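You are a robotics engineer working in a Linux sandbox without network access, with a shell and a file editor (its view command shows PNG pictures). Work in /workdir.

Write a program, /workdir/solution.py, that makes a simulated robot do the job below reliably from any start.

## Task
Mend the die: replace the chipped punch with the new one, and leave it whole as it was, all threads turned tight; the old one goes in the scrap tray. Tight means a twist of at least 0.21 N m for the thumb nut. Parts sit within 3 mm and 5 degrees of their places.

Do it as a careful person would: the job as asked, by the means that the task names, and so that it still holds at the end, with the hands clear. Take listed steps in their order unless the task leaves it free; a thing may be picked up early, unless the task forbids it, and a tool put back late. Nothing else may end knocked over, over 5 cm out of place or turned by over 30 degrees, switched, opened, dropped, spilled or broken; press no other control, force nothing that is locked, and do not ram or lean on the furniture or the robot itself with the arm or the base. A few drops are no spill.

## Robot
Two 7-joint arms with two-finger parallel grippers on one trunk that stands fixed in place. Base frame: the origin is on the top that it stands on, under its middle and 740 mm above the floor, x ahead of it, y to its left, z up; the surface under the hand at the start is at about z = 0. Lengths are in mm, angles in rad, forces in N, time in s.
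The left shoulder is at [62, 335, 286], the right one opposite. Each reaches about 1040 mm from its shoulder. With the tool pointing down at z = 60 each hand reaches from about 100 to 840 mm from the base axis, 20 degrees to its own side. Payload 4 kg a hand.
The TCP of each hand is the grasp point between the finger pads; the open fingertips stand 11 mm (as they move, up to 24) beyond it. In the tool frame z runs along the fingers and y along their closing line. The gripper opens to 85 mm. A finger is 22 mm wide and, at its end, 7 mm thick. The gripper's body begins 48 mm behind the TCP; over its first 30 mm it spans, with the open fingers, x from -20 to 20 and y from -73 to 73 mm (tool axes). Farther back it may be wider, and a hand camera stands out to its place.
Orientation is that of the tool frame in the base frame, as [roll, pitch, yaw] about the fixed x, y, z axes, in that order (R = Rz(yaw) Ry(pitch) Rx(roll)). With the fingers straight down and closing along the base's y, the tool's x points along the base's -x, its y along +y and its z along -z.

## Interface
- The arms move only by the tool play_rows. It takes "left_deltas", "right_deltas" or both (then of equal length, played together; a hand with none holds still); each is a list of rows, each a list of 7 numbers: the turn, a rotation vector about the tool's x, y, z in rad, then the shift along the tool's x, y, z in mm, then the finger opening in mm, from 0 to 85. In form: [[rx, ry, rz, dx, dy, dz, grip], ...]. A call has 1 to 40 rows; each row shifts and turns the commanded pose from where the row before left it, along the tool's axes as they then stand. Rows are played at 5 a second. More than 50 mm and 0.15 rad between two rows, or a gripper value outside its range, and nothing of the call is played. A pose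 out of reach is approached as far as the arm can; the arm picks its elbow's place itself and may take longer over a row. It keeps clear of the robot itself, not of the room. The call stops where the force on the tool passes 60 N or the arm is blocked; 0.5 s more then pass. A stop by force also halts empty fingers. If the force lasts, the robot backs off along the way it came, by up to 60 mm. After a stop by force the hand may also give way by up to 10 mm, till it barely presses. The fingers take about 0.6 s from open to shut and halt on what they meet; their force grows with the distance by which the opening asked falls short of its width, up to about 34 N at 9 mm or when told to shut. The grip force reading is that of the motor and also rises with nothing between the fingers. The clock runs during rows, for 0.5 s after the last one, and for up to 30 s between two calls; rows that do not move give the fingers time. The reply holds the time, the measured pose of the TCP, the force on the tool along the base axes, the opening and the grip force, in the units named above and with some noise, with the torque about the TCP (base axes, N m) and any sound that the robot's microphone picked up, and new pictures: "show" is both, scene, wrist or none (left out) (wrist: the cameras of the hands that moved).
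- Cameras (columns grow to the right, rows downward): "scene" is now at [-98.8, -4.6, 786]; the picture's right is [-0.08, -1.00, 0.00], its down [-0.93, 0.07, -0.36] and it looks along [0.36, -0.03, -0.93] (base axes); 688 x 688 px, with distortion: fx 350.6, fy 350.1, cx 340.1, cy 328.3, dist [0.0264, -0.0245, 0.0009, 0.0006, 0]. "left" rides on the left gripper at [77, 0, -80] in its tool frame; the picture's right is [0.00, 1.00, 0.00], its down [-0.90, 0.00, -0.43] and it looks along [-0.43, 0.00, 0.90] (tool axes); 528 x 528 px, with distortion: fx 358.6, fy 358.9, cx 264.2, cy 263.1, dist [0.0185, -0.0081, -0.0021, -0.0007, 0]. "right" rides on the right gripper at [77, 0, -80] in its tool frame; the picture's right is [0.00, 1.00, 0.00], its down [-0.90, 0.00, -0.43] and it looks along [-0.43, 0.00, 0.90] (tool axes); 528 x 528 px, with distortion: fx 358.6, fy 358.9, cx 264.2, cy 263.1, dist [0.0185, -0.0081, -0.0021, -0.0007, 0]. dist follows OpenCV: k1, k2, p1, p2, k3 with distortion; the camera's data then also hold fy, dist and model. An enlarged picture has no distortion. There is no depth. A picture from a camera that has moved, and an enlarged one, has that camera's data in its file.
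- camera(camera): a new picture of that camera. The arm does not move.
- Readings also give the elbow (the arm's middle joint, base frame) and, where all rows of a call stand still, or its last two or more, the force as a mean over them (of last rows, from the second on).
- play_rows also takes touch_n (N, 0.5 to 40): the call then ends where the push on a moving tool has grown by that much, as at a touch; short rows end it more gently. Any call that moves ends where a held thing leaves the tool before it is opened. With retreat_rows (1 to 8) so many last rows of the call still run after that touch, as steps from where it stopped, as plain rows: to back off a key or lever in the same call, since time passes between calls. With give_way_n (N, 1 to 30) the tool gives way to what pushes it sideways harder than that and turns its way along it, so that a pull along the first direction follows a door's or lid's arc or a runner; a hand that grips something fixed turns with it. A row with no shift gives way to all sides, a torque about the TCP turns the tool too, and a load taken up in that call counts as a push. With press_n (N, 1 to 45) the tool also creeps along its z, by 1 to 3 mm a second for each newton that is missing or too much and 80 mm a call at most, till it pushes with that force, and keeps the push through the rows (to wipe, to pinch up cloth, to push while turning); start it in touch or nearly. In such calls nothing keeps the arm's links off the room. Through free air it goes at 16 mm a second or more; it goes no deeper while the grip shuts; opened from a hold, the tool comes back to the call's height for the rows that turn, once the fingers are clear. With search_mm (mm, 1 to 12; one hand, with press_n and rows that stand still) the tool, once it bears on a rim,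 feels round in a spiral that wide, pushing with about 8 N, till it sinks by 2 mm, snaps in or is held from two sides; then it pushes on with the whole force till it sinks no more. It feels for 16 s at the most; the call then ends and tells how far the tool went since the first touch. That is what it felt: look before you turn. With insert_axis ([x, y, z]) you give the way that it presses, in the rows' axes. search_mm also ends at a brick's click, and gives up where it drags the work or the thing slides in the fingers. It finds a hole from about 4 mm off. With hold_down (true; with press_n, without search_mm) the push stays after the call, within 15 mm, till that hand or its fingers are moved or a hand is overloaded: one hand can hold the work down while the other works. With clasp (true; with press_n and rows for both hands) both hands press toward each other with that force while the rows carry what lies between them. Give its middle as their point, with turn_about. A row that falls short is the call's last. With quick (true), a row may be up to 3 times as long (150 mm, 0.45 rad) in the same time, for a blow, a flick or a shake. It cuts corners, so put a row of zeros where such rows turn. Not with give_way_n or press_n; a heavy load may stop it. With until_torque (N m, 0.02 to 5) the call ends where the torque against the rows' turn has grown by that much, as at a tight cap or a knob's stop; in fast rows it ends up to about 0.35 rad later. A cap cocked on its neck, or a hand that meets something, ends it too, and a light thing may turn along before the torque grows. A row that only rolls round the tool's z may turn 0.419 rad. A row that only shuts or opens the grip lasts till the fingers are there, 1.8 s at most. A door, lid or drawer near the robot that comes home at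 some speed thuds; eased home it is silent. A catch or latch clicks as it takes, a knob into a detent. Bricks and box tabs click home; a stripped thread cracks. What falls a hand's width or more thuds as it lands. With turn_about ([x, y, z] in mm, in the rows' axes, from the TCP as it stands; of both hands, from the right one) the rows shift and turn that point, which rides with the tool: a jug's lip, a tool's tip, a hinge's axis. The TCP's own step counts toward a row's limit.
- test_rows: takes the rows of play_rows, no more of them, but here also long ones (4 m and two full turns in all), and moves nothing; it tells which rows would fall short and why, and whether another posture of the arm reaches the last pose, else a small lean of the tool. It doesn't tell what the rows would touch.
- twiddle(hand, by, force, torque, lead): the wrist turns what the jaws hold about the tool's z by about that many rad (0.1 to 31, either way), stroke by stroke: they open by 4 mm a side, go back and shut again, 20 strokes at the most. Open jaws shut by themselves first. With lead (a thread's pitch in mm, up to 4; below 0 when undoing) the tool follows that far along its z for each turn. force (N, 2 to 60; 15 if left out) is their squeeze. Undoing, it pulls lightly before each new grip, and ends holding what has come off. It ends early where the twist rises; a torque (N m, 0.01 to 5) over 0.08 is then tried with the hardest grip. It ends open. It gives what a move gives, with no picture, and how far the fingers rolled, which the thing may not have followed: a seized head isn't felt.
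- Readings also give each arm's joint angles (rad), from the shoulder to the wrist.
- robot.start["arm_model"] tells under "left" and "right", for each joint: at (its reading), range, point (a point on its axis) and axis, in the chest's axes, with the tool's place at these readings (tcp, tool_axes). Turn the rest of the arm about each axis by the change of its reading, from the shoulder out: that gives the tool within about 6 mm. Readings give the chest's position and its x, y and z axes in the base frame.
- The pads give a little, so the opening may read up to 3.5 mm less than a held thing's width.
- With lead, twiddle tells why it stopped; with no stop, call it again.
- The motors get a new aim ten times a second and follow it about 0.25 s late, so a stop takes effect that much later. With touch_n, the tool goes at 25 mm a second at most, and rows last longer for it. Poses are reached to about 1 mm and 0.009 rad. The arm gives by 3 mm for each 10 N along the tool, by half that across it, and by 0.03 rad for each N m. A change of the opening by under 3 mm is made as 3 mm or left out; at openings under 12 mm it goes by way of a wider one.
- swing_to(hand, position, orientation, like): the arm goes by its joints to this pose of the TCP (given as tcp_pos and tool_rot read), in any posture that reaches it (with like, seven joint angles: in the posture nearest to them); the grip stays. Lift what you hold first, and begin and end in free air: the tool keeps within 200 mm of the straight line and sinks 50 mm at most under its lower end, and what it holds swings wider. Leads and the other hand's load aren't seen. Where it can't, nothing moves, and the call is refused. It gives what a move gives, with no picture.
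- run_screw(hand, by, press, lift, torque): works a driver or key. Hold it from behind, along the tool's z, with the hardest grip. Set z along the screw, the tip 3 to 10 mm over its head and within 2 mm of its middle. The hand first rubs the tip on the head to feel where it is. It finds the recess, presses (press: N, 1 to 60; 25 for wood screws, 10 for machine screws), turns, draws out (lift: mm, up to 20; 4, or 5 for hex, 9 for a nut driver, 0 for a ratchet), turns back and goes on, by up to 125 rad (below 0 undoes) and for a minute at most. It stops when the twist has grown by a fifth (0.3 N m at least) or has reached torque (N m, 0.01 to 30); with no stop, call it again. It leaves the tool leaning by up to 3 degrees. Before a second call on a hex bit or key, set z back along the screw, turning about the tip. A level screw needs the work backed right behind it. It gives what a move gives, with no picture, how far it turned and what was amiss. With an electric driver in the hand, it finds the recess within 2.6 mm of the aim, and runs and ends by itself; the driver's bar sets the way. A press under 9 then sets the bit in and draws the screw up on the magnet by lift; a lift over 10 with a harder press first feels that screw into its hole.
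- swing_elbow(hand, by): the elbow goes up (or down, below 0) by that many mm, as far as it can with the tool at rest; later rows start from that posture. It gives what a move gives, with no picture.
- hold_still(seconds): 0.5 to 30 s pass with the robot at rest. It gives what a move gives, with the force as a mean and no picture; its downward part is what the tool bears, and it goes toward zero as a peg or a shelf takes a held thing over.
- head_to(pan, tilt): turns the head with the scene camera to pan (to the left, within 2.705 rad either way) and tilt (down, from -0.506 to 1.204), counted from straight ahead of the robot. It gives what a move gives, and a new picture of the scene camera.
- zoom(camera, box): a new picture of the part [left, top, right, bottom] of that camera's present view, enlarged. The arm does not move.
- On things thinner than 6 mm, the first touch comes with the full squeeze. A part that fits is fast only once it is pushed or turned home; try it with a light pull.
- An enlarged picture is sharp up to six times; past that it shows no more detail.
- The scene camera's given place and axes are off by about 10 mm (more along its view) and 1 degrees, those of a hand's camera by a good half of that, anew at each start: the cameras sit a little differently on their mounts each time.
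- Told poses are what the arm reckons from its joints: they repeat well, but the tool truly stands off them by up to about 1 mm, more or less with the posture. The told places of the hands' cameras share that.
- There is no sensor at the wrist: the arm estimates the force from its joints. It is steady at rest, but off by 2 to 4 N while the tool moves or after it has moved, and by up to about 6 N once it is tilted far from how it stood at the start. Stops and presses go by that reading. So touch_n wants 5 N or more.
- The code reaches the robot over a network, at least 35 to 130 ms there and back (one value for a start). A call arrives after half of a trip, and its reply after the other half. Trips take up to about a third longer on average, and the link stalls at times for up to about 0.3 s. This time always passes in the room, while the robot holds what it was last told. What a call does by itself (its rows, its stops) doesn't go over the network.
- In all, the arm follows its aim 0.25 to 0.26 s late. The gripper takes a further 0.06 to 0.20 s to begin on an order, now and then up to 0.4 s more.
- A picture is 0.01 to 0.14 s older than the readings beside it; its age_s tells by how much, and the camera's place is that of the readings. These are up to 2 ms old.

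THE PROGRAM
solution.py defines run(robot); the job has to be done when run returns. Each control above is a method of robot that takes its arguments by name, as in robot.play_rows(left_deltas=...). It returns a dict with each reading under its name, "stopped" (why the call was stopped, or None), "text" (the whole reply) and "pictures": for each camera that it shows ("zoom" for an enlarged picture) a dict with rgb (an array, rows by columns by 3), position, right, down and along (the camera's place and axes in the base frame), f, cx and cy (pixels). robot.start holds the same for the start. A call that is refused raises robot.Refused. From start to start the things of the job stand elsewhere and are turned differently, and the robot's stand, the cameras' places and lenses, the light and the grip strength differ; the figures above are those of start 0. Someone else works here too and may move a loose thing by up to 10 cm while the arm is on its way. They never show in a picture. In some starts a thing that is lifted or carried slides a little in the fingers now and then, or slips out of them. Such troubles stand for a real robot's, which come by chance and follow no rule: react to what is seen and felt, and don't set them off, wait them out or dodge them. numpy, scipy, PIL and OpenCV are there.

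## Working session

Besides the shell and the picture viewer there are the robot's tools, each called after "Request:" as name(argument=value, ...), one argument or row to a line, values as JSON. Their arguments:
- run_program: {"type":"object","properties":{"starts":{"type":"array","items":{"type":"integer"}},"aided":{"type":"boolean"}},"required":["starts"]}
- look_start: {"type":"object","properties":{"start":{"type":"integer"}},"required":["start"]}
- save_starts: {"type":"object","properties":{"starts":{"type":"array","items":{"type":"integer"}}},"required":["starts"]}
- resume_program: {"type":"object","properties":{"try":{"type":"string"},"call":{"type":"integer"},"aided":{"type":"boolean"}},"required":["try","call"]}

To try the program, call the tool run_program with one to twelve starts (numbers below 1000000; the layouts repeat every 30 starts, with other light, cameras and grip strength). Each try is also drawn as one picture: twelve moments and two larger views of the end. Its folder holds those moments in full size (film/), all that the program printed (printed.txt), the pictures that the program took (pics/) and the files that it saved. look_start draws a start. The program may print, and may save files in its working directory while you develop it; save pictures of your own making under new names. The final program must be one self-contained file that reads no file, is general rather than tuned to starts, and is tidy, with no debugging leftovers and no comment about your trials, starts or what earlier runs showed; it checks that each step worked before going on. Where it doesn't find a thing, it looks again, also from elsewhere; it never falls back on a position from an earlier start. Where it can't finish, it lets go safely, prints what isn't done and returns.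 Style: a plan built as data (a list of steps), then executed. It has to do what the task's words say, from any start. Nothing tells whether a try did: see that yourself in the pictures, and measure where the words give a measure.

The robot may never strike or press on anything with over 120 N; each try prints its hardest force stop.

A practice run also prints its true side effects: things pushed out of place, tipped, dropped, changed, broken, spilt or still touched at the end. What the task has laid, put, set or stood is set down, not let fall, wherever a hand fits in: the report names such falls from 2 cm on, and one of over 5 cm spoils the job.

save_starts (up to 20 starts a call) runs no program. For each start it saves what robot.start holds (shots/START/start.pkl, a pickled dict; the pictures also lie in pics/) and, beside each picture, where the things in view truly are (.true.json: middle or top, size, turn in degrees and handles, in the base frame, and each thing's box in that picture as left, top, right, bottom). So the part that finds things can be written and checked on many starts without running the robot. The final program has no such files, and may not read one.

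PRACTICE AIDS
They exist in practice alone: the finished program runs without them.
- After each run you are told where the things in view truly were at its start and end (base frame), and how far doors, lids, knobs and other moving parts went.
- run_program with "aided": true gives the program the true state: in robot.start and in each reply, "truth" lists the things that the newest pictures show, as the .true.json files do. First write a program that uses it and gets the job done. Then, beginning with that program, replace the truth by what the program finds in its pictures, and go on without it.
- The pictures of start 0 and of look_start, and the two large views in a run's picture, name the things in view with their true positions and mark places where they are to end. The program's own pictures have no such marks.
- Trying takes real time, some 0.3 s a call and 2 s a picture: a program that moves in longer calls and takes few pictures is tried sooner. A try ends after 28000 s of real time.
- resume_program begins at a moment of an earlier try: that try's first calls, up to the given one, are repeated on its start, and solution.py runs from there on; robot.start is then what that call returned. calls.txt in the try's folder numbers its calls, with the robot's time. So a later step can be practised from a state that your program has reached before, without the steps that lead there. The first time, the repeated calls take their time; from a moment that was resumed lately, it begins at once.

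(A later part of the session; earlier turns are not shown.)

```bash
cd /workdir; cat src/d_arm.py
```

```text
# ---------------------------------------------------------------------------------------- arms

ELBOW_UP = np.array([0, .4, 0, 1.6, 0, 1.1, 0])     # a posture with the tool down and the elbow over the arm
LEVELS = (0, 170, 210, 270, 340, 420)               # the heights at which a hand may cross the bench
HOP = np.array([.8, .8, .8, .8, .8, .8, 1.6])       # the most that each joint turns in one swing


def hand_balls(gap):
    """Balls (x, y, z, radius) in the tool frame that cover the gripper, its camera and the wrist."""
    tip, half, balls = fingertip(gap), gap / 2, []
    for side in (-1, 1):
        balls += [(x, side * (half + 4), tip - back, 4.5) for x in (-7, 0, 7) for back in (4.5, 12, 20)]
        balls += [(x, side * (half + out), tip - back, radius) for x in (-5, 5)
                  for out, back, radius in ((8, 29, 8.5), (15, 39, 10))]
        balls += [(0, side * (half + 19), tip - 53, 16), (0, side * (half / 2 + 36), -50, 18),
                  (0, side * 47, -72, 23), (0, side * (half / 2 + 10), -44, 15), (-48, side * 22, -162, 30)]
    balls += [(0, 0, -70, 23), (82, 0, -92, 26), (50, 0, -118, 20), (0, 0, -112, 42)]
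    return np.array(balls + [(0, 0, z, 47) for z in (-150, -190, -230, -270)])


def hand_on(part):
    """The balls of a hand that shuts on the part or lets go of it."""
    return np.vstack([hand_balls(part.opening), hand_balls(part.breadth)])


def balls_at(frame, balls):
    centres = placed(frame, balls[:, :3])
    return np.concatenate([centres, np.broadcast_to(balls[:, 3:], centres.shape[:-1] + (1,))], -1)


class Chain:
    """The joints of one arm.  Every method takes many postures at once."""

    def __init__(self, model, chest):
        self.rest_angles, self.limits = np.array(model['at']), np.array(model['range'])
        self.points, self.axes = np.add(model['point'], chest), unit(np.array(model['axis']))
        self.tool = pose(np.add(model['tcp'], chest), turn(turn_of(np.array(model['tool_axes']).T)))
        self.cross = np.cross(np.eye(3), self.axes[:, None])
        self.shoulder = self.points[1]

    def forward(self, angles):
        """The tool's pose, and a point on each joint's axis with the direction of that axis."""
        change = (angles - self.rest_angles)[..., None, None]
        turns = np.eye(3) + np.sin(change) * self.cross + (1 - np.cos(change)) * (self.cross @ self.cross)
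        axes, shift, points, directions = np.eye(3), np.zeros(angles.shape[:-1] + (3,)), [], []
        for joint, (point, axis) in enumerate(zip(self.points, self.axes)):
            points.append(axes @ point + shift)
            axes = axes @ turns[..., joint, :, :]
            directions.append(axes @ axis)
            shift = points[-1] - axes @ point
        return pose(shift, axes) @ self.tool, np.stack(points, -2), np.stack(directions, -2)

    def toward(self, angles, goals):
        """One least-motion step of the joints toward the goals, and how far off the tool was."""
        tool, points, axes = self.forward(angles)
        twist = turn_of(goals[..., :3, :3] @ np.swapaxes(tool[..., :3, :3], -1, -2))
        error = np.concatenate([(goals - tool)[..., :3, 3] / 1000, twist], -1)
        rates = np.concatenate([np.cross(axes, tool[..., None, :3, 3] - points) / 1000, axes], -1)
        step = rates @ np.linalg.solve(np.swapaxes(rates, -1, -2) @ rates + 1e-5 * np.eye(6), error[..., None])
        step = step[..., 0] / np.maximum(1, np.abs(step).max((-1, -2))[..., None] / .4)
        return angles + step, norm(error, axis=-1)

    def reach(self, angles, goals, steps):
        """The postures near these that come nearest to the goals, and whether they get there."""
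        for _ in range(steps):
            angles, error = self.toward(angles, goals)
        return angles, error < .004

    def solve(self, goals):
        """The postures with the elbow up that come nearest to the goals, and whether they get there."""
        tool, points, axes = self.forward(ELBOW_UP)
        wrists = goals[..., :3, 3] - norm(points[5] - tool[:3, 3]) * goals[..., :3, 2]
        swing = wrapped(bearing(wrists - points[1]) - bearing(points[5] - points[1]))
        angles = np.zeros(swing.shape + (7,)) + ELBOW_UP
        angles[..., 0] += swing * np.sign(axes[0, 2])
        angles[..., 6] += (heading(goals) - heading(tool) - swing) * np.sign(axes[6, 2])
        angles, reached = self.reach(angles, goals, 12)
        return wrapped(angles), reached

    def trail(self, angles, path):
        """The postures in which the arm follows a path from this one, as far as it can."""
        postures = []
        for goal in path:
            angles, reached = self.reach(angles, goal, 3)
            if not reached:
                break
            postures.append(angles)
        return np.reshape(postures, (-1, 7))

    def hops(self, first, last, bow):
        """Postures that lead from first to last in short swings, on a way that bows outward by this much."""
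        middle = (first + last) / 2
        tool = self.forward(middle)[0]
        bowed, _ = self.reach(middle, pose(bow * unit((tool[:3, 3] - self.shoulder) * (1, 1, 0))) @ tool, 4)
        share = np.linspace(0, 1, int(np.max(np.abs(last - first) / HOP)) + (4 if bow else 2))[:, None]
        return first + share * (last - first) + np.sin(np.pi * share) * (bowed - middle)

    def balls(self, angles, carried):
        """Balls that cover the arm's links and what is given in the tool's frame."""
        tool, points, _ = self.forward(angles)
        shoulder, elbow, wrist = (points[..., joint, None, :] for joint in (1, 3, 5))
        centres = np.concatenate([shoulder + (elbow - shoulder) * np.linspace(0, 1, 9)[:, None],
                                  elbow + (wrist - elbow) * np.linspace(0, 1, 7)[1:, None]], -2)
        links = np.concatenate([centres, np.full(centres.shape[:-1] + (1,), 54.)], -1)
        return np.concatenate([links, balls_at(tool, carried)], -2)

    def strain(self, angles):
        """A cost for coming near the joints' ends or a straight elbow or wrist; it is infinite at them."""
        spare = np.minimum(angles - self.limits[:, 0], self.limits[:, 1] - angles)
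        bend = angles[..., [3, 5]].min(-1)
        cost = 100 * np.maximum(.25 - spare, 0).sum(-1) + 60 * np.maximum(.8 - bend, 0)
        return np.where((spare.min(-1) > .03) & (bend > .3), cost, np.inf)


def clearances(balls, obstacles):
    """For each set of balls, its distance from the bench and from each obstacle."""
    centres, radii = balls[..., 3:, :3], balls[..., 3:, 3]
    gaps = [centres[..., 2]] + [thing.distance(centres) - thing.doubt for thing in obstacles]
    return np.stack([(gap - radii).min(-1) for gap in gaps], -1)


def line(start, end, pace=30):
    """The poses that lead straight from start to end, one for each row."""
    way, twist = (end - start)[:3, 3], turn_of(start[:3, :3].T @ end[:3, :3])
    count = int(max(norm(way) / pace, norm(twist) / .13)) + 1
    share = np.arange(1, count + 1)[:, None] / count
    return pose(start[:3, 3] + share * way, start[:3, :3] @ turn(share * twist))


class Link:
    """The robot's controls, and its newest readings."""

    def __init__(self, robot):
        self.robot, self.readings = robot, dict(robot.start)

    def call(self, control, **arguments):
        try:
            reply = getattr(self.robot, control)(**arguments)
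        except self.robot.Refused as refusal:
            raise NoWay(f'{control} was refused: {refusal}') from None
        self.readings.update(reply)
        return reply


class Arm:
    """One arm with its gripper and its camera."""
    known = True

    def __init__(self, link, name):
        self.link, self.name = link, name
        self.chain = Chain(link.readings['arm_model'][name], link.readings['chest position'])
        self.camera = Camera(name, link.readings['pictures'][name], 15, self)
        self.grip = self.opening = 85.
        self.load, self.resting = None, False

    def reading(self, what):
        return np.array(self.link.readings[f'{self.name}_{what}'], float)

    @property
    def pose(self):
        return pose(self.reading('tcp_pos'), Rotation.from_euler('xyz', self.reading('tool_rot')).as_matrix())

    @property
    def angles(self):
        return self.reading('joint angles')

    def carried(self):
        """The balls of the hand and of what it holds, in the tool's frame."""
        hand = hand_balls(self.reading('finger_gap'))
        return np.vstack([hand, balls_at(self.load.local, self.load.balls())]) if self.load else hand

    def balls(self):
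        links = self.chain.balls(self.angles, np.zeros((0, 4)))
        return np.vstack([links, balls_at(self.pose, hand_balls(self.reading('finger_gap')))])

    def shape(self):
        """The arm as obstacles to the other one."""
        tool, points, _ = self.chain.forward(self.angles)
        things = [Thing('hand', (rod(220, -190, 30), rod(110, -360, -190)), tool, doubt=10)]
        for start, end in (points[[1, 3]], points[[3, 5]]):
            along = unit(end - start)
            side = unit(np.cross(along, EAST + .1 * NORTH))
            frame = pose(start, np.column_stack([side, np.cross(along, side), along]))
            things.append(Thing('link', (rod(116, 30, norm(end - start) + 50),), frame, doubt=5))
        return things

    # Planning

    def hazard(self, postures, carried, obstacles, least=0.):
        """A cost for each posture that grows near obstacles; it is infinite within the least distance."""
        cost = self.chain.strain(postures)
        able = np.isfinite(cost)
        gaps = clearances(self.chain.balls(postures[able], carried), obstacles)
        cost[able] += np.where((gaps > least).all(-1), (np.clip(25 - gaps, 0, 25) ** 2).sum(-1) / 25, np.inf)
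        return cost

    def leeway(self, carried, obstacles):
        """The least distances to keep from here on: none, or a little less than the arm has already."""
        return np.minimum(clearances(self.chain.balls(self.angles, carried), obstacles) - 1.5, 0)

    def rate(self, goals, carried, obstacles):
        """The cost of standing at each goal; it is infinite where that cannot be."""
        postures, reached = self.chain.solve(goals)
        cost = np.full(len(goals), np.inf)
        cost[reached] = self.hazard(postures[reached], carried, obstacles) + 2 * np.abs(postures[reached, 6])
        return cost

    def route(self, goal, obstacles):
        """The best way to the goal: a pose to rise to, postures to swing through, a pose to descend from."""
        start, carried, chain = self.pose, self.carried(), self.chain
        least, options = self.leeway(carried, obstacles), []
        for bows in ((0,), (-80, 80, -160, 160)):
            for level in sorted({max(level, min(start[2, 3], goal[2, 3])) for level in LEVELS}):
                out, over = (raised(end, max(level - end[2, 3], 0)) for end in (start, goal))
                up, down = line(start, out, 20), np.concatenate([[over], line(over, goal, 20)])
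                rise, fall = chain.trail(self.angles, up), chain.trail(chain.solve(over)[0], down)
                for bow in bows if len(rise) == len(up) and len(fall) == len(down) else ():
                    hops = chain.hops(rise[-1], fall[0], bow)
                    postures = np.vstack([rise, *np.linspace(hops[:-1], hops[1:], 16, axis=1), fall])
                    times = .01 + np.abs(np.diff(postures, axis=0)).max(-1)
                    cost = times @ (3 + self.hazard(postures[1:], carried, obstacles, least))
                    if np.isfinite(cost):
                        options.append((cost, out, hops[1:-1], over))
            if options and min(option[0] for option in options) < 40:
                break
        if not options:
            raise NoWay(f'the {self.name} arm finds no way there')
        return min(options, key=lambda option: option[0])[1:]

    def rows(self, path):
        """The rows that lead along the path; what rounding takes from one is made up in the next."""
        rows, reached = [], self.pose
        for goal in path:
            step = inv(reached) @ goal
            twist, shift = np.round(turn_of(step[:3, :3]), 3), np.round(step[:3, 3], 1)
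            reached = reached @ pose(shift, turn(twist))
            rows.append([*twist.tolist(), *shift.tolist(), self.grip])
        return rows

    def accepts(self, path):
        """Whether the robot itself finds that it can follow the path."""
        chosen = np.unique(np.linspace(0, len(path) - 1, 40).round().astype(int))
        reply = self.link.call('test_rows', **{f'{self.name}_deltas': self.rows(path[chosen])})
        return 'fall short' not in reply['text']

    def free_roll(self, way, carried, obstacles):
        """How far the tool can roll about its axis from here, this way round (1 or -1)."""
        path = self.pose @ spun(way * np.arange(1, 66) / 10)
        costs = self.hazard(self.chain.trail(self.angles, path), carried, obstacles, self.leeway(carried, obstacles))
        count = np.argmax(np.append(np.isinf(costs), True))
        while count > 0 and not self.accepts(path[:count]):
            count = max(count - 3, 0)
        return count / 10

    # Moving

    def play(self, rows, **options):
        """Play any number of rows.  Returns why they were stopped, if they were."""
        self.resting = False
        for first in range(0, len(rows), 40):
            reply = self.link.call('play_rows', **{f'{self.name}_deltas': rows[first:first + 40]}, **options)
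            if reply['stopped']:
                return reply['stopped']
        return None

    def still(self, count=1):
        return [[0, 0, 0, 0, 0, 0, self.grip]] * count

    def follow(self, path):
        stopped = self.play(self.rows(path) + self.still())
        if stopped:
            raise Mishap(f'the {self.name} arm was stopped: {stopped}')

    def move(self, goal, pace=20):
        self.follow(line(self.pose, goal, pace))

    def approach(self, goal):
        """Go straight to the goal, ready to stop at a touch."""
        if self.play(self.rows(line(self.pose, goal, 5)), touch_n=12):
            raise Mishap(f'the {self.name} hand met something')

    def align(self, goal):
        """Go to a goal nearby and trim until the arm reports itself there."""
        for _ in range(4):
            self.move(goal)
            off = inv(self.pose) @ goal
            if norm(off[:2, 3]) < .45 and abs(off[2, 3]) < .7 and norm(turn_of(off[:3, :3])) < .008:
                return

    def feel(self, height, force, pace=2.):
        """Go straight up or down by this height, slowly, unless the tool meets that force first."""
        return self.play(self.rows(line(self.pose, raised(self.pose, height), pace)), touch_n=force)

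    def swing(self, goal, posture):
        self.resting = False
        reply = self.link.call('swing_to', hand=self.name, position=goal[:3, 3].tolist(), like=posture.tolist(),
                               orientation=Rotation.from_matrix(goal[:3, :3]).as_euler('xyz').tolist())
        if reply['stopped']:
            raise Mishap(f'the {self.name} arm was stopped: {reply["stopped"]}')

    def travel(self, goals, obstacles, descent=0):
        """Go through free air to the first goal from which the hand can also descend; tell which it is."""
        for number, goal in enumerate(goals[:6]):
            try:
                out, hops, over = self.route(goal, obstacles)
                if out[2, 3] > self.pose[2, 3] + 2:
                    self.move(out, pace=30)
                for posture in hops:
                    self.swing(self.chain.forward(posture)[0], posture)
                self.swing(over, self.chain.solve(over)[0])
            except NoWay:
                continue
            if self.accepts(line(over, raised(goal, -descent))):
                if over[2, 3] > goal[2, 3] + 2:
                    self.move(goal, pace=30)
                return number
        raise NoWay(f'the {self.name} arm finds no way there')

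    def open(self, gap):
        self.grip = self.opening = float(gap)
        self.play(self.still(1))

    def twist(self):
        """The torque on the tool about the vertical, once the arm is at rest."""
        self.play(self.still(3))
        return self.reading('ft_torque')[2]

    def shut(self, part):
        self.grip = 0.
        self.play(self.still(1))
        self.play(self.still(2))
        if not self.grips(part):
            raise Mishap(f'the fingers did not close on the {part.name}')

    def grips(self, part):
        return -5 < self.reading('finger_gap') - part.breadth < 3

    def roll(self, angle, rise=0., pace=.2, rest=1, **options):
        """Roll about the tool's axis while drawing back along it."""
        count = int(abs(angle) / pace) + 1
        marks = np.round(np.linspace(0, -rise, count + 1), 1)
        rows = [[0, 0, angle / count, 0, 0, float(step), self.grip] for step in np.diff(marks).round(1)]
        return self.play(rows + self.still(rest), **options)
```

```bash
cd /workdir; cat src/f_job.py
```

```text
# ------------------------------------------------------------------------------------ handling

LEANS = np.radians([0, 15, -15, 30, -30, 45, -45, 60, -60])
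PROBES = [(0, 0), (0, 0), (1, 0), (-1, 0), (0, 1), (0, -1), (2, 0), (-2, 0), (1.2, 1.2), (-1.2, -1.2), (1.2, -1.2), (-1.2, 1.2)]
TIGHT, TIGHT_ENOUGH = .33, .24      # N m: the twist that is aimed at, and the least that will do
LEAD = PITCH / (2 * np.pi)


class Job(Shop):
    """What the hands do."""

    def __init__(self, robot):
        super().__init__(robot)
        self.tries = Counter()      # how often each hand and lean has been tried in the present step

    # Choosing a hold

    def placings(self, arm, part, hold, targets):
        """The targets at which the arm can let go of the part held thus, best first; the least cost; the drop."""
        obstacles = self.obstacles(part)
        for drop, first in itertools.product((1, 6, 11), range(0, len(targets), 240)):
            some = targets[first:first + 240]
            costs = arm.rate(raised(some @ inv(hold), drop), hand_on(part), obstacles) + np.arange(len(some)) / 8
            if np.isfinite(costs).any():
                return ranked(some, costs), costs.min() + first / 8 + 20 * drop, drop
        return targets[:0], np.inf, 0

    def holds(self, part, targets):
        """The ways (arm, lean, grasps) to take the part so that it can be brought to a target, best first."""
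        options, best = [], np.inf
        for lean, arm in itertools.product(LEANS, self.arms):
            cost = 300 * abs(lean) + 40 * (arm is not self.arms[0]) + 50 * self.tries[arm.name, lean]
            if cost < best:
                grasps = part.grasps(lean)
                costs = arm.rate(grasps, hand_on(part), self.obstacles(part))
                for alike in [costs < np.inf] if part.round else np.diag(costs < np.inf):
                    if alike.any():
                        costs[alike] += self.placings(arm, part, inv(grasps[alike][0]) @ part.pose, targets)[1]
                if np.isfinite(costs).any():
                    options.append((cost + costs.min(), arm, lean, ranked(grasps, costs)))
                    best = min(best, options[-1][0])
        return [option[1:] for option in sorted(options, key=lambda option: option[0])]

    def stopover(self, part, targets):
        """A place on the bench to which one hold brings the part and from which another takes it on."""
        start, spots = part.pose, self.bench.spots(part, spacing=10)
        postures = sorted(part.postures, key=lambda posture: abs(posture[2, 2] - start[2, 2]))
        for spot, posture in itertools.product(spots[::5][:120], postures):
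            part.pose = spot @ posture
            onward = self.holds(part, targets)
            part.pose = start
            if onward and self.holds(part, part.turnings(spot @ posture)):
                return part.turnings(spot @ posture)
        raise NoWay(f'no hold brings the {part.name} there')

    # Taking up

    def hover(self, arm, part, grasps):
        """Bring the open hand over the part, and measure it from there."""
        self.engage(arm)
        arm.open(part.opening)
        lift = SAFE - part.pose[2, 3]
        self.travel(arm, raised(grasps, lift), lift)
        self.measure(arm, part)

    def straddle(self, arm, part, lean=0.):
        """From over the part, lower the open fingers to either side of it."""
        lift = (part.body.top - part.body.bottom if part.upright else part.breadth) + 14
        arm.approach(raised(part.grasp_like(arm.pose, lean), lift))
        self.measure(arm, part)
        grasp = part.grasp_like(arm.pose, lean)
        arm.align(raised(grasp, lift))
        if arm.feel(grasp[2, 3] - arm.pose[2, 3], 8, pace=3):
            if arm.pose[2, 3] > grasp[2, 3] + 3:
                raise Mishap(f'the fingers met something at the {part.name}')
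            arm.move(raised(arm.pose, 2))

    def draw(self, arm, part, force):
        """Lift the gripped part clear, and tell whether it came; one that holds fast is left where it is."""
        start, carrier = arm.pose, part.carrier
        part.hand_over(arm)
        arm.load = part
        if arm.feel(6, force, pace=1) or arm.feel(part.entry if carrier else 10, force + 6, pace=3):
            if arm.grips(part):
                arm.move(start)
                part.hand_over(carrier)
                arm.load = None
                return False
        self.check_grip(arm)
        return True

    def take(self, part, targets):
        """Take the part up with a hold that suits one of the targets."""
        for arm, lean, grasps in self.holds(part, targets):
            self.tries[arm.name, lean] += 1
            try:
                self.hover(arm, part, grasps)
            except NoWay:
                continue
            self.straddle(arm, part, lean)
            arm.shut(part)
            if not self.draw(arm, part, 20):
                raise Mishap(f'the {part.name} is stuck')
            return
        raise NoWay(f'neither hand gets at the {part.name}')

    # Putting down

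    @staticmethod
    def check_grip(arm):
        if not arm.grips(arm.load):
            raise Mishap(f'the {arm.load.name} has slipped out of the fingers')

    def check_hold(self, arm):
        """Measure how the part lies in the fingers."""
        self.check_grip(arm)
        part, before = arm.load, arm.load.local
        view, others = self.view(arm.camera, part.centre, part.extent + 10), self.bench.besides(part)
        for spans, leeway in (([0] * 6, [2, 1.5, 1, .01, .03, .01]), ([12, 0, 12, 0, .35, 0], [3, 1.5, 3, .02, .1, .02])):
            part.local = before
            frame = pose(part.centre, arm.pose[:3, :3])
            search(view, [part], others, frame, spans)
            settle([view], [part], others, frame, leeway)
            if agreement(view, [part], others) > MATCH + .1:
                return
        part.local = before
        raise Mishap(f'it is not clear how the {part.name} lies in the fingers')

    def look_below(self, arm, carrier, target):
        """Check the place where the held part is to go; a plate is held aside for that."""
        part, over = arm.load, arm.pose
        if part.body.width:
            shifts = grid([-30, 0], [-65, 65], [0]) @ turn((heading(over) + np.pi / 2) * UP).T
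            goals = pose(shifts) @ over
            self.travel(arm, ranked(goals, arm.rate(goals, arm.carried(), self.obstacles())))
        if carrier:
            self.locate(arm, carrier)
        else:
            self.bench.refresh(self.view(arm.camera))
            if self.bench.room(part, target[None])[0] < 6:
                raise Mishap(f'there is no room for the {part.name} after all')
        if part.body.width:
            self.travel(arm, over[None])

    def lower(self, arm, carrier, target, drop):
        """Lower the held part until it rests at the target, which is given in the carrier's frame."""
        part, fitting = arm.load, carrier is self.bench.die
        entry = part.entry if fitting else 12 + drop

        def goal():
            return (carrier.pose @ target if carrier else target) @ inv(part.local)

        self.check_hold(arm)
        arm.approach(raised(goal(), entry))
        for probe in PROBES if fitting else PROBES[:2]:
            self.check_hold(arm)
            if fitting and not part.body.width:
                self.locate(arm, carrier)
            arm.align(raised(goal() @ pose((*probe, 0)), entry))
            arm.feel(goal()[2, 3] - 4 - arm.pose[2, 3], 6)
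            self.check_grip(arm)
            if arm.pose[2, 3] < goal()[2, 3] + drop + 2:
                return
            arm.move(raised(arm.pose, goal()[2, 3] + entry - arm.pose[2, 3]), pace=6)
        raise Mishap(f'the {part.name} does not go down')

    def put(self, arm, carrier, targets):
        """Put the held part down at one of the targets, and see that it is there."""
        part = arm.load
        self.check_hold(arm)
        targets, _, drop = self.placings(arm, part, part.local, targets)
        if not len(targets):
            raise NoWay(f'the {part.name} cannot be put there as it is held')
        lift = SAFE - targets[0, 2, 3]
        target = targets[self.travel(arm, raised(targets @ inv(part.local), lift), lift - drop)]
        target = inv(carrier.pose) @ target if carrier else target
        self.look_below(arm, carrier, target)
        self.lower(arm, carrier, target, drop)
        arm.open(part.opening)
        arm.load, part.carrier, part.local, part.doubt = None, carrier, target, 1
        arm.move(raised(arm.pose, 45), pace=10)
        self.measure(arm, part)

    def bring(self, part, carrier):
        """See to it that the part is on the die, in the tray or, with no carrier, on the bench."""
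        bench = self.bench
        for thing in (bench.die, carrier or bench.die, part):
            self.find(thing)
        if part.carrier is carrier:
            return
        if part.carrier not in self.arms:
            if part.doubt > 2:
                self.inspect(part)
            if not self.holds(part, self.targets(part, carrier)):
                spots = self.stopover(part, self.targets(part, carrier))
                self.take(part, spots)
                self.put(part.carrier, None, spots)
            self.take(part, self.targets(part, carrier))
        self.put(part.carrier, carrier, self.targets(part, carrier))

    def targets(self, part, carrier):
        """The poses in which the part may be put on this carrier."""
        if carrier is None:
            return self.bench.spots(part)
        if carrier is self.bench.die:
            return part.turnings(carrier.pose @ part.seat)
        return np.concatenate([part.turnings(carrier.pose @ pose((x, 0, TRAY_FLOOR))) for x in (0, -20, 20)])

    # Turning nuts

    def reach_nut(self, nut):
        """Set the fingers of the hand that has most room to turn on either side of the nut."""
        options = []
        for arm in self.arms:
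            grasps = nut.grasps(0.)
            costs = arm.rate(grasps, hand_on(nut), self.obstacles(nut))
            free = np.isfinite(costs)
            room = sum(np.cumprod([np.roll(free, way * step) for step in range(12)], axis=0).sum(0) for way in (1, -1))
            merit = room.max() - 3 * (arm is not self.arms[0]) - 6 * self.tries[arm.name, 0]
            options.append((merit, arm, ranked(grasps, costs - 20 * room)))
        for _, arm, grasps in sorted(options, key=lambda option: -option[0]):
            self.tries[arm.name, 0] += 1
            try:
                self.hover(arm, nut, grasps)
            except NoWay:
                continue
            self.straddle(arm, nut)
            return arm
        raise NoWay(f'neither hand gets at the {nut.name}')

    def wind_up(self, arm, nut, way):
        """Roll the open hand back for a stroke.  Tells how high the nut stands and how long the stroke may be."""
        obstacles = self.around(arm, nut)
        if arm.roll(-way * arm.free_roll(-way, hand_on(nut), obstacles)):
            raise Mishap(f'the {arm.name} hand met something')
        self.measure(arm, nut)
        arm.align(nut.grasp_like(arm.pose))
        stroke = arm.free_roll(way, hand_on(nut), obstacles)
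        if stroke < .3:
            raise Mishap(f'there is no room to turn the {nut.name}')
        return nut.local[2, 3] - NUT_HOME, stroke

    def unscrew(self, nut):
        """Turn the nut up its stud, stroke by stroke, until a light pull takes it off."""
        arm, turned = self.reach_nut(nut), 0
        while turned < 2 * THREAD / LEAD:
            height, stroke = self.wind_up(arm, nut, -1)
            rise = min(stroke * LEAD, max(THREAD - height, 0))
            arm.shut(nut)
            arm.roll(-stroke, rise)
            nut.pose, turned = raised(nut.pose, rise), turned + stroke
            if height + rise > THREAD - .5 and self.draw(arm, nut, 8):
                return
            arm.open(nut.opening)
        raise Mishap(f'the {nut.name} does not come off')

    def screw_down(self, nut):
        """Turn the nut down its stud, stroke by stroke, until it sits on the plate and holds a twist."""
        arm, turned = self.reach_nut(nut), 0
        while turned < 2 * THREAD / LEAD:
            height, stroke = self.wind_up(arm, nut, 1)
            slack, last_bit = arm.twist(), min(.5, stroke / 2)
            sink = min(stroke * LEAD, max(height, 0))
            arm.shut(nut)
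            arm.roll(stroke - last_bit, -sink, until_torque=.3)
            nut.pose, turned = raised(nut.pose, -sink), turned + stroke
            held = arm.twist()
            for _ in range(int(last_bit / .07) if height - sink < 1 else 0):
                if held - slack < TIGHT:
                    arm.roll(.07, pace=.036, rest=0)
                    held = arm.twist()
            arm.open(nut.opening)
            if held - arm.twist() > TIGHT_ENOUGH:
                self.measure(arm, nut)
                if nut.local[2, 3] - NUT_HOME < 1.5:
                    return
        raise Mishap(f'the {nut.name} does not come tight')

    # Steps

    def take_off(self, part):
        self.find(self.bench.die)
        self.find(part)
        if part in self.bench.nuts and part.carrier is self.bench.die:
            self.unscrew(part)
        self.bring(part, None)

    def scrap(self, part):
        self.bring(part, self.bench.tray)

    def put_on(self, part):
        self.bring(part, self.bench.die)
        if part in self.bench.nuts:
            self.screw_down(part)

    def recover(self, put_down):
        """After a mishap, free the hands and raise them; what is still held may be put on the bench."""
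        for arm in self.arms:
            if arm.load and not arm.grips(arm.load):
                arm.load.lose()
                arm.load = None
            if not arm.load and arm.grip != arm.opening:
                arm.open(arm.opening)
            if arm.pose[2, 3] < SAFE + 25:
                arm.feel(SAFE + 30 - arm.pose[2, 3], 20, pace=5)
            if arm.load and put_down:
                self.put(arm, None, self.bench.spots(arm.load))

    def perform(self, action, things):
        """Do one step, trying again after each mishap.  Tells whether it is done."""
        self.tries.clear()
        for attempt in range(10):
            try:
                if attempt:
                    self.recover(put_down=attempt % 3 == 0)
                action(self, *things)
                return True
            except Mishap as mishap:
                print(f'  {mishap}')
        return False

    def give_up(self):
        """Put down what is held and take the hands away, as far as that can be done."""
        for put_down in (True, True, False):
            try:
                self.recover(put_down)
                self.rest_both()
                return
            except Mishap as mishap:
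                print(f'  {mishap}')


# ---------------------------------------------------------------------------------------- plan

PLAN = [
    ('look round', Job.look_round),
    ('take stock of the bench', Job.take_stock),
    ('find the scrap tray', Job.find, 'scrap tray'),
    ('find the new punch', Job.find, 'new punch'),
    ('unscrew the first nut', Job.take_off, 'first nut'),
    ('unscrew the second nut', Job.take_off, 'second nut'),
    ('lift off the shank plate', Job.take_off, 'shank plate'),
    ('lift off the backing plate', Job.take_off, 'backing plate'),
    ('put the chipped punch in the scrap tray', Job.scrap, 'chipped punch'),
    ('put in the new punch', Job.put_on, 'new punch'),
    ('put back the backing plate', Job.put_on, 'backing plate'),
    ('put back the shank plate', Job.put_on, 'shank plate'),
    ('screw the first nut on tight', Job.put_on, 'first nut'),
    ('screw the second nut on tight', Job.put_on, 'second nut'),
    ('take the hands away', Job.rest_both),
]


def run(robot):
    job = Job(robot)
    for number, (text, action, *names) in enumerate(PLAN):
        print(text)
        if not job.perform(action, [job.bench[name] for name in names]):
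            job.give_up()
            print('Not done: ' + '; '.join(step[0] for step in PLAN[number:]) + '.')
            return
    print('The die is mended.')
```

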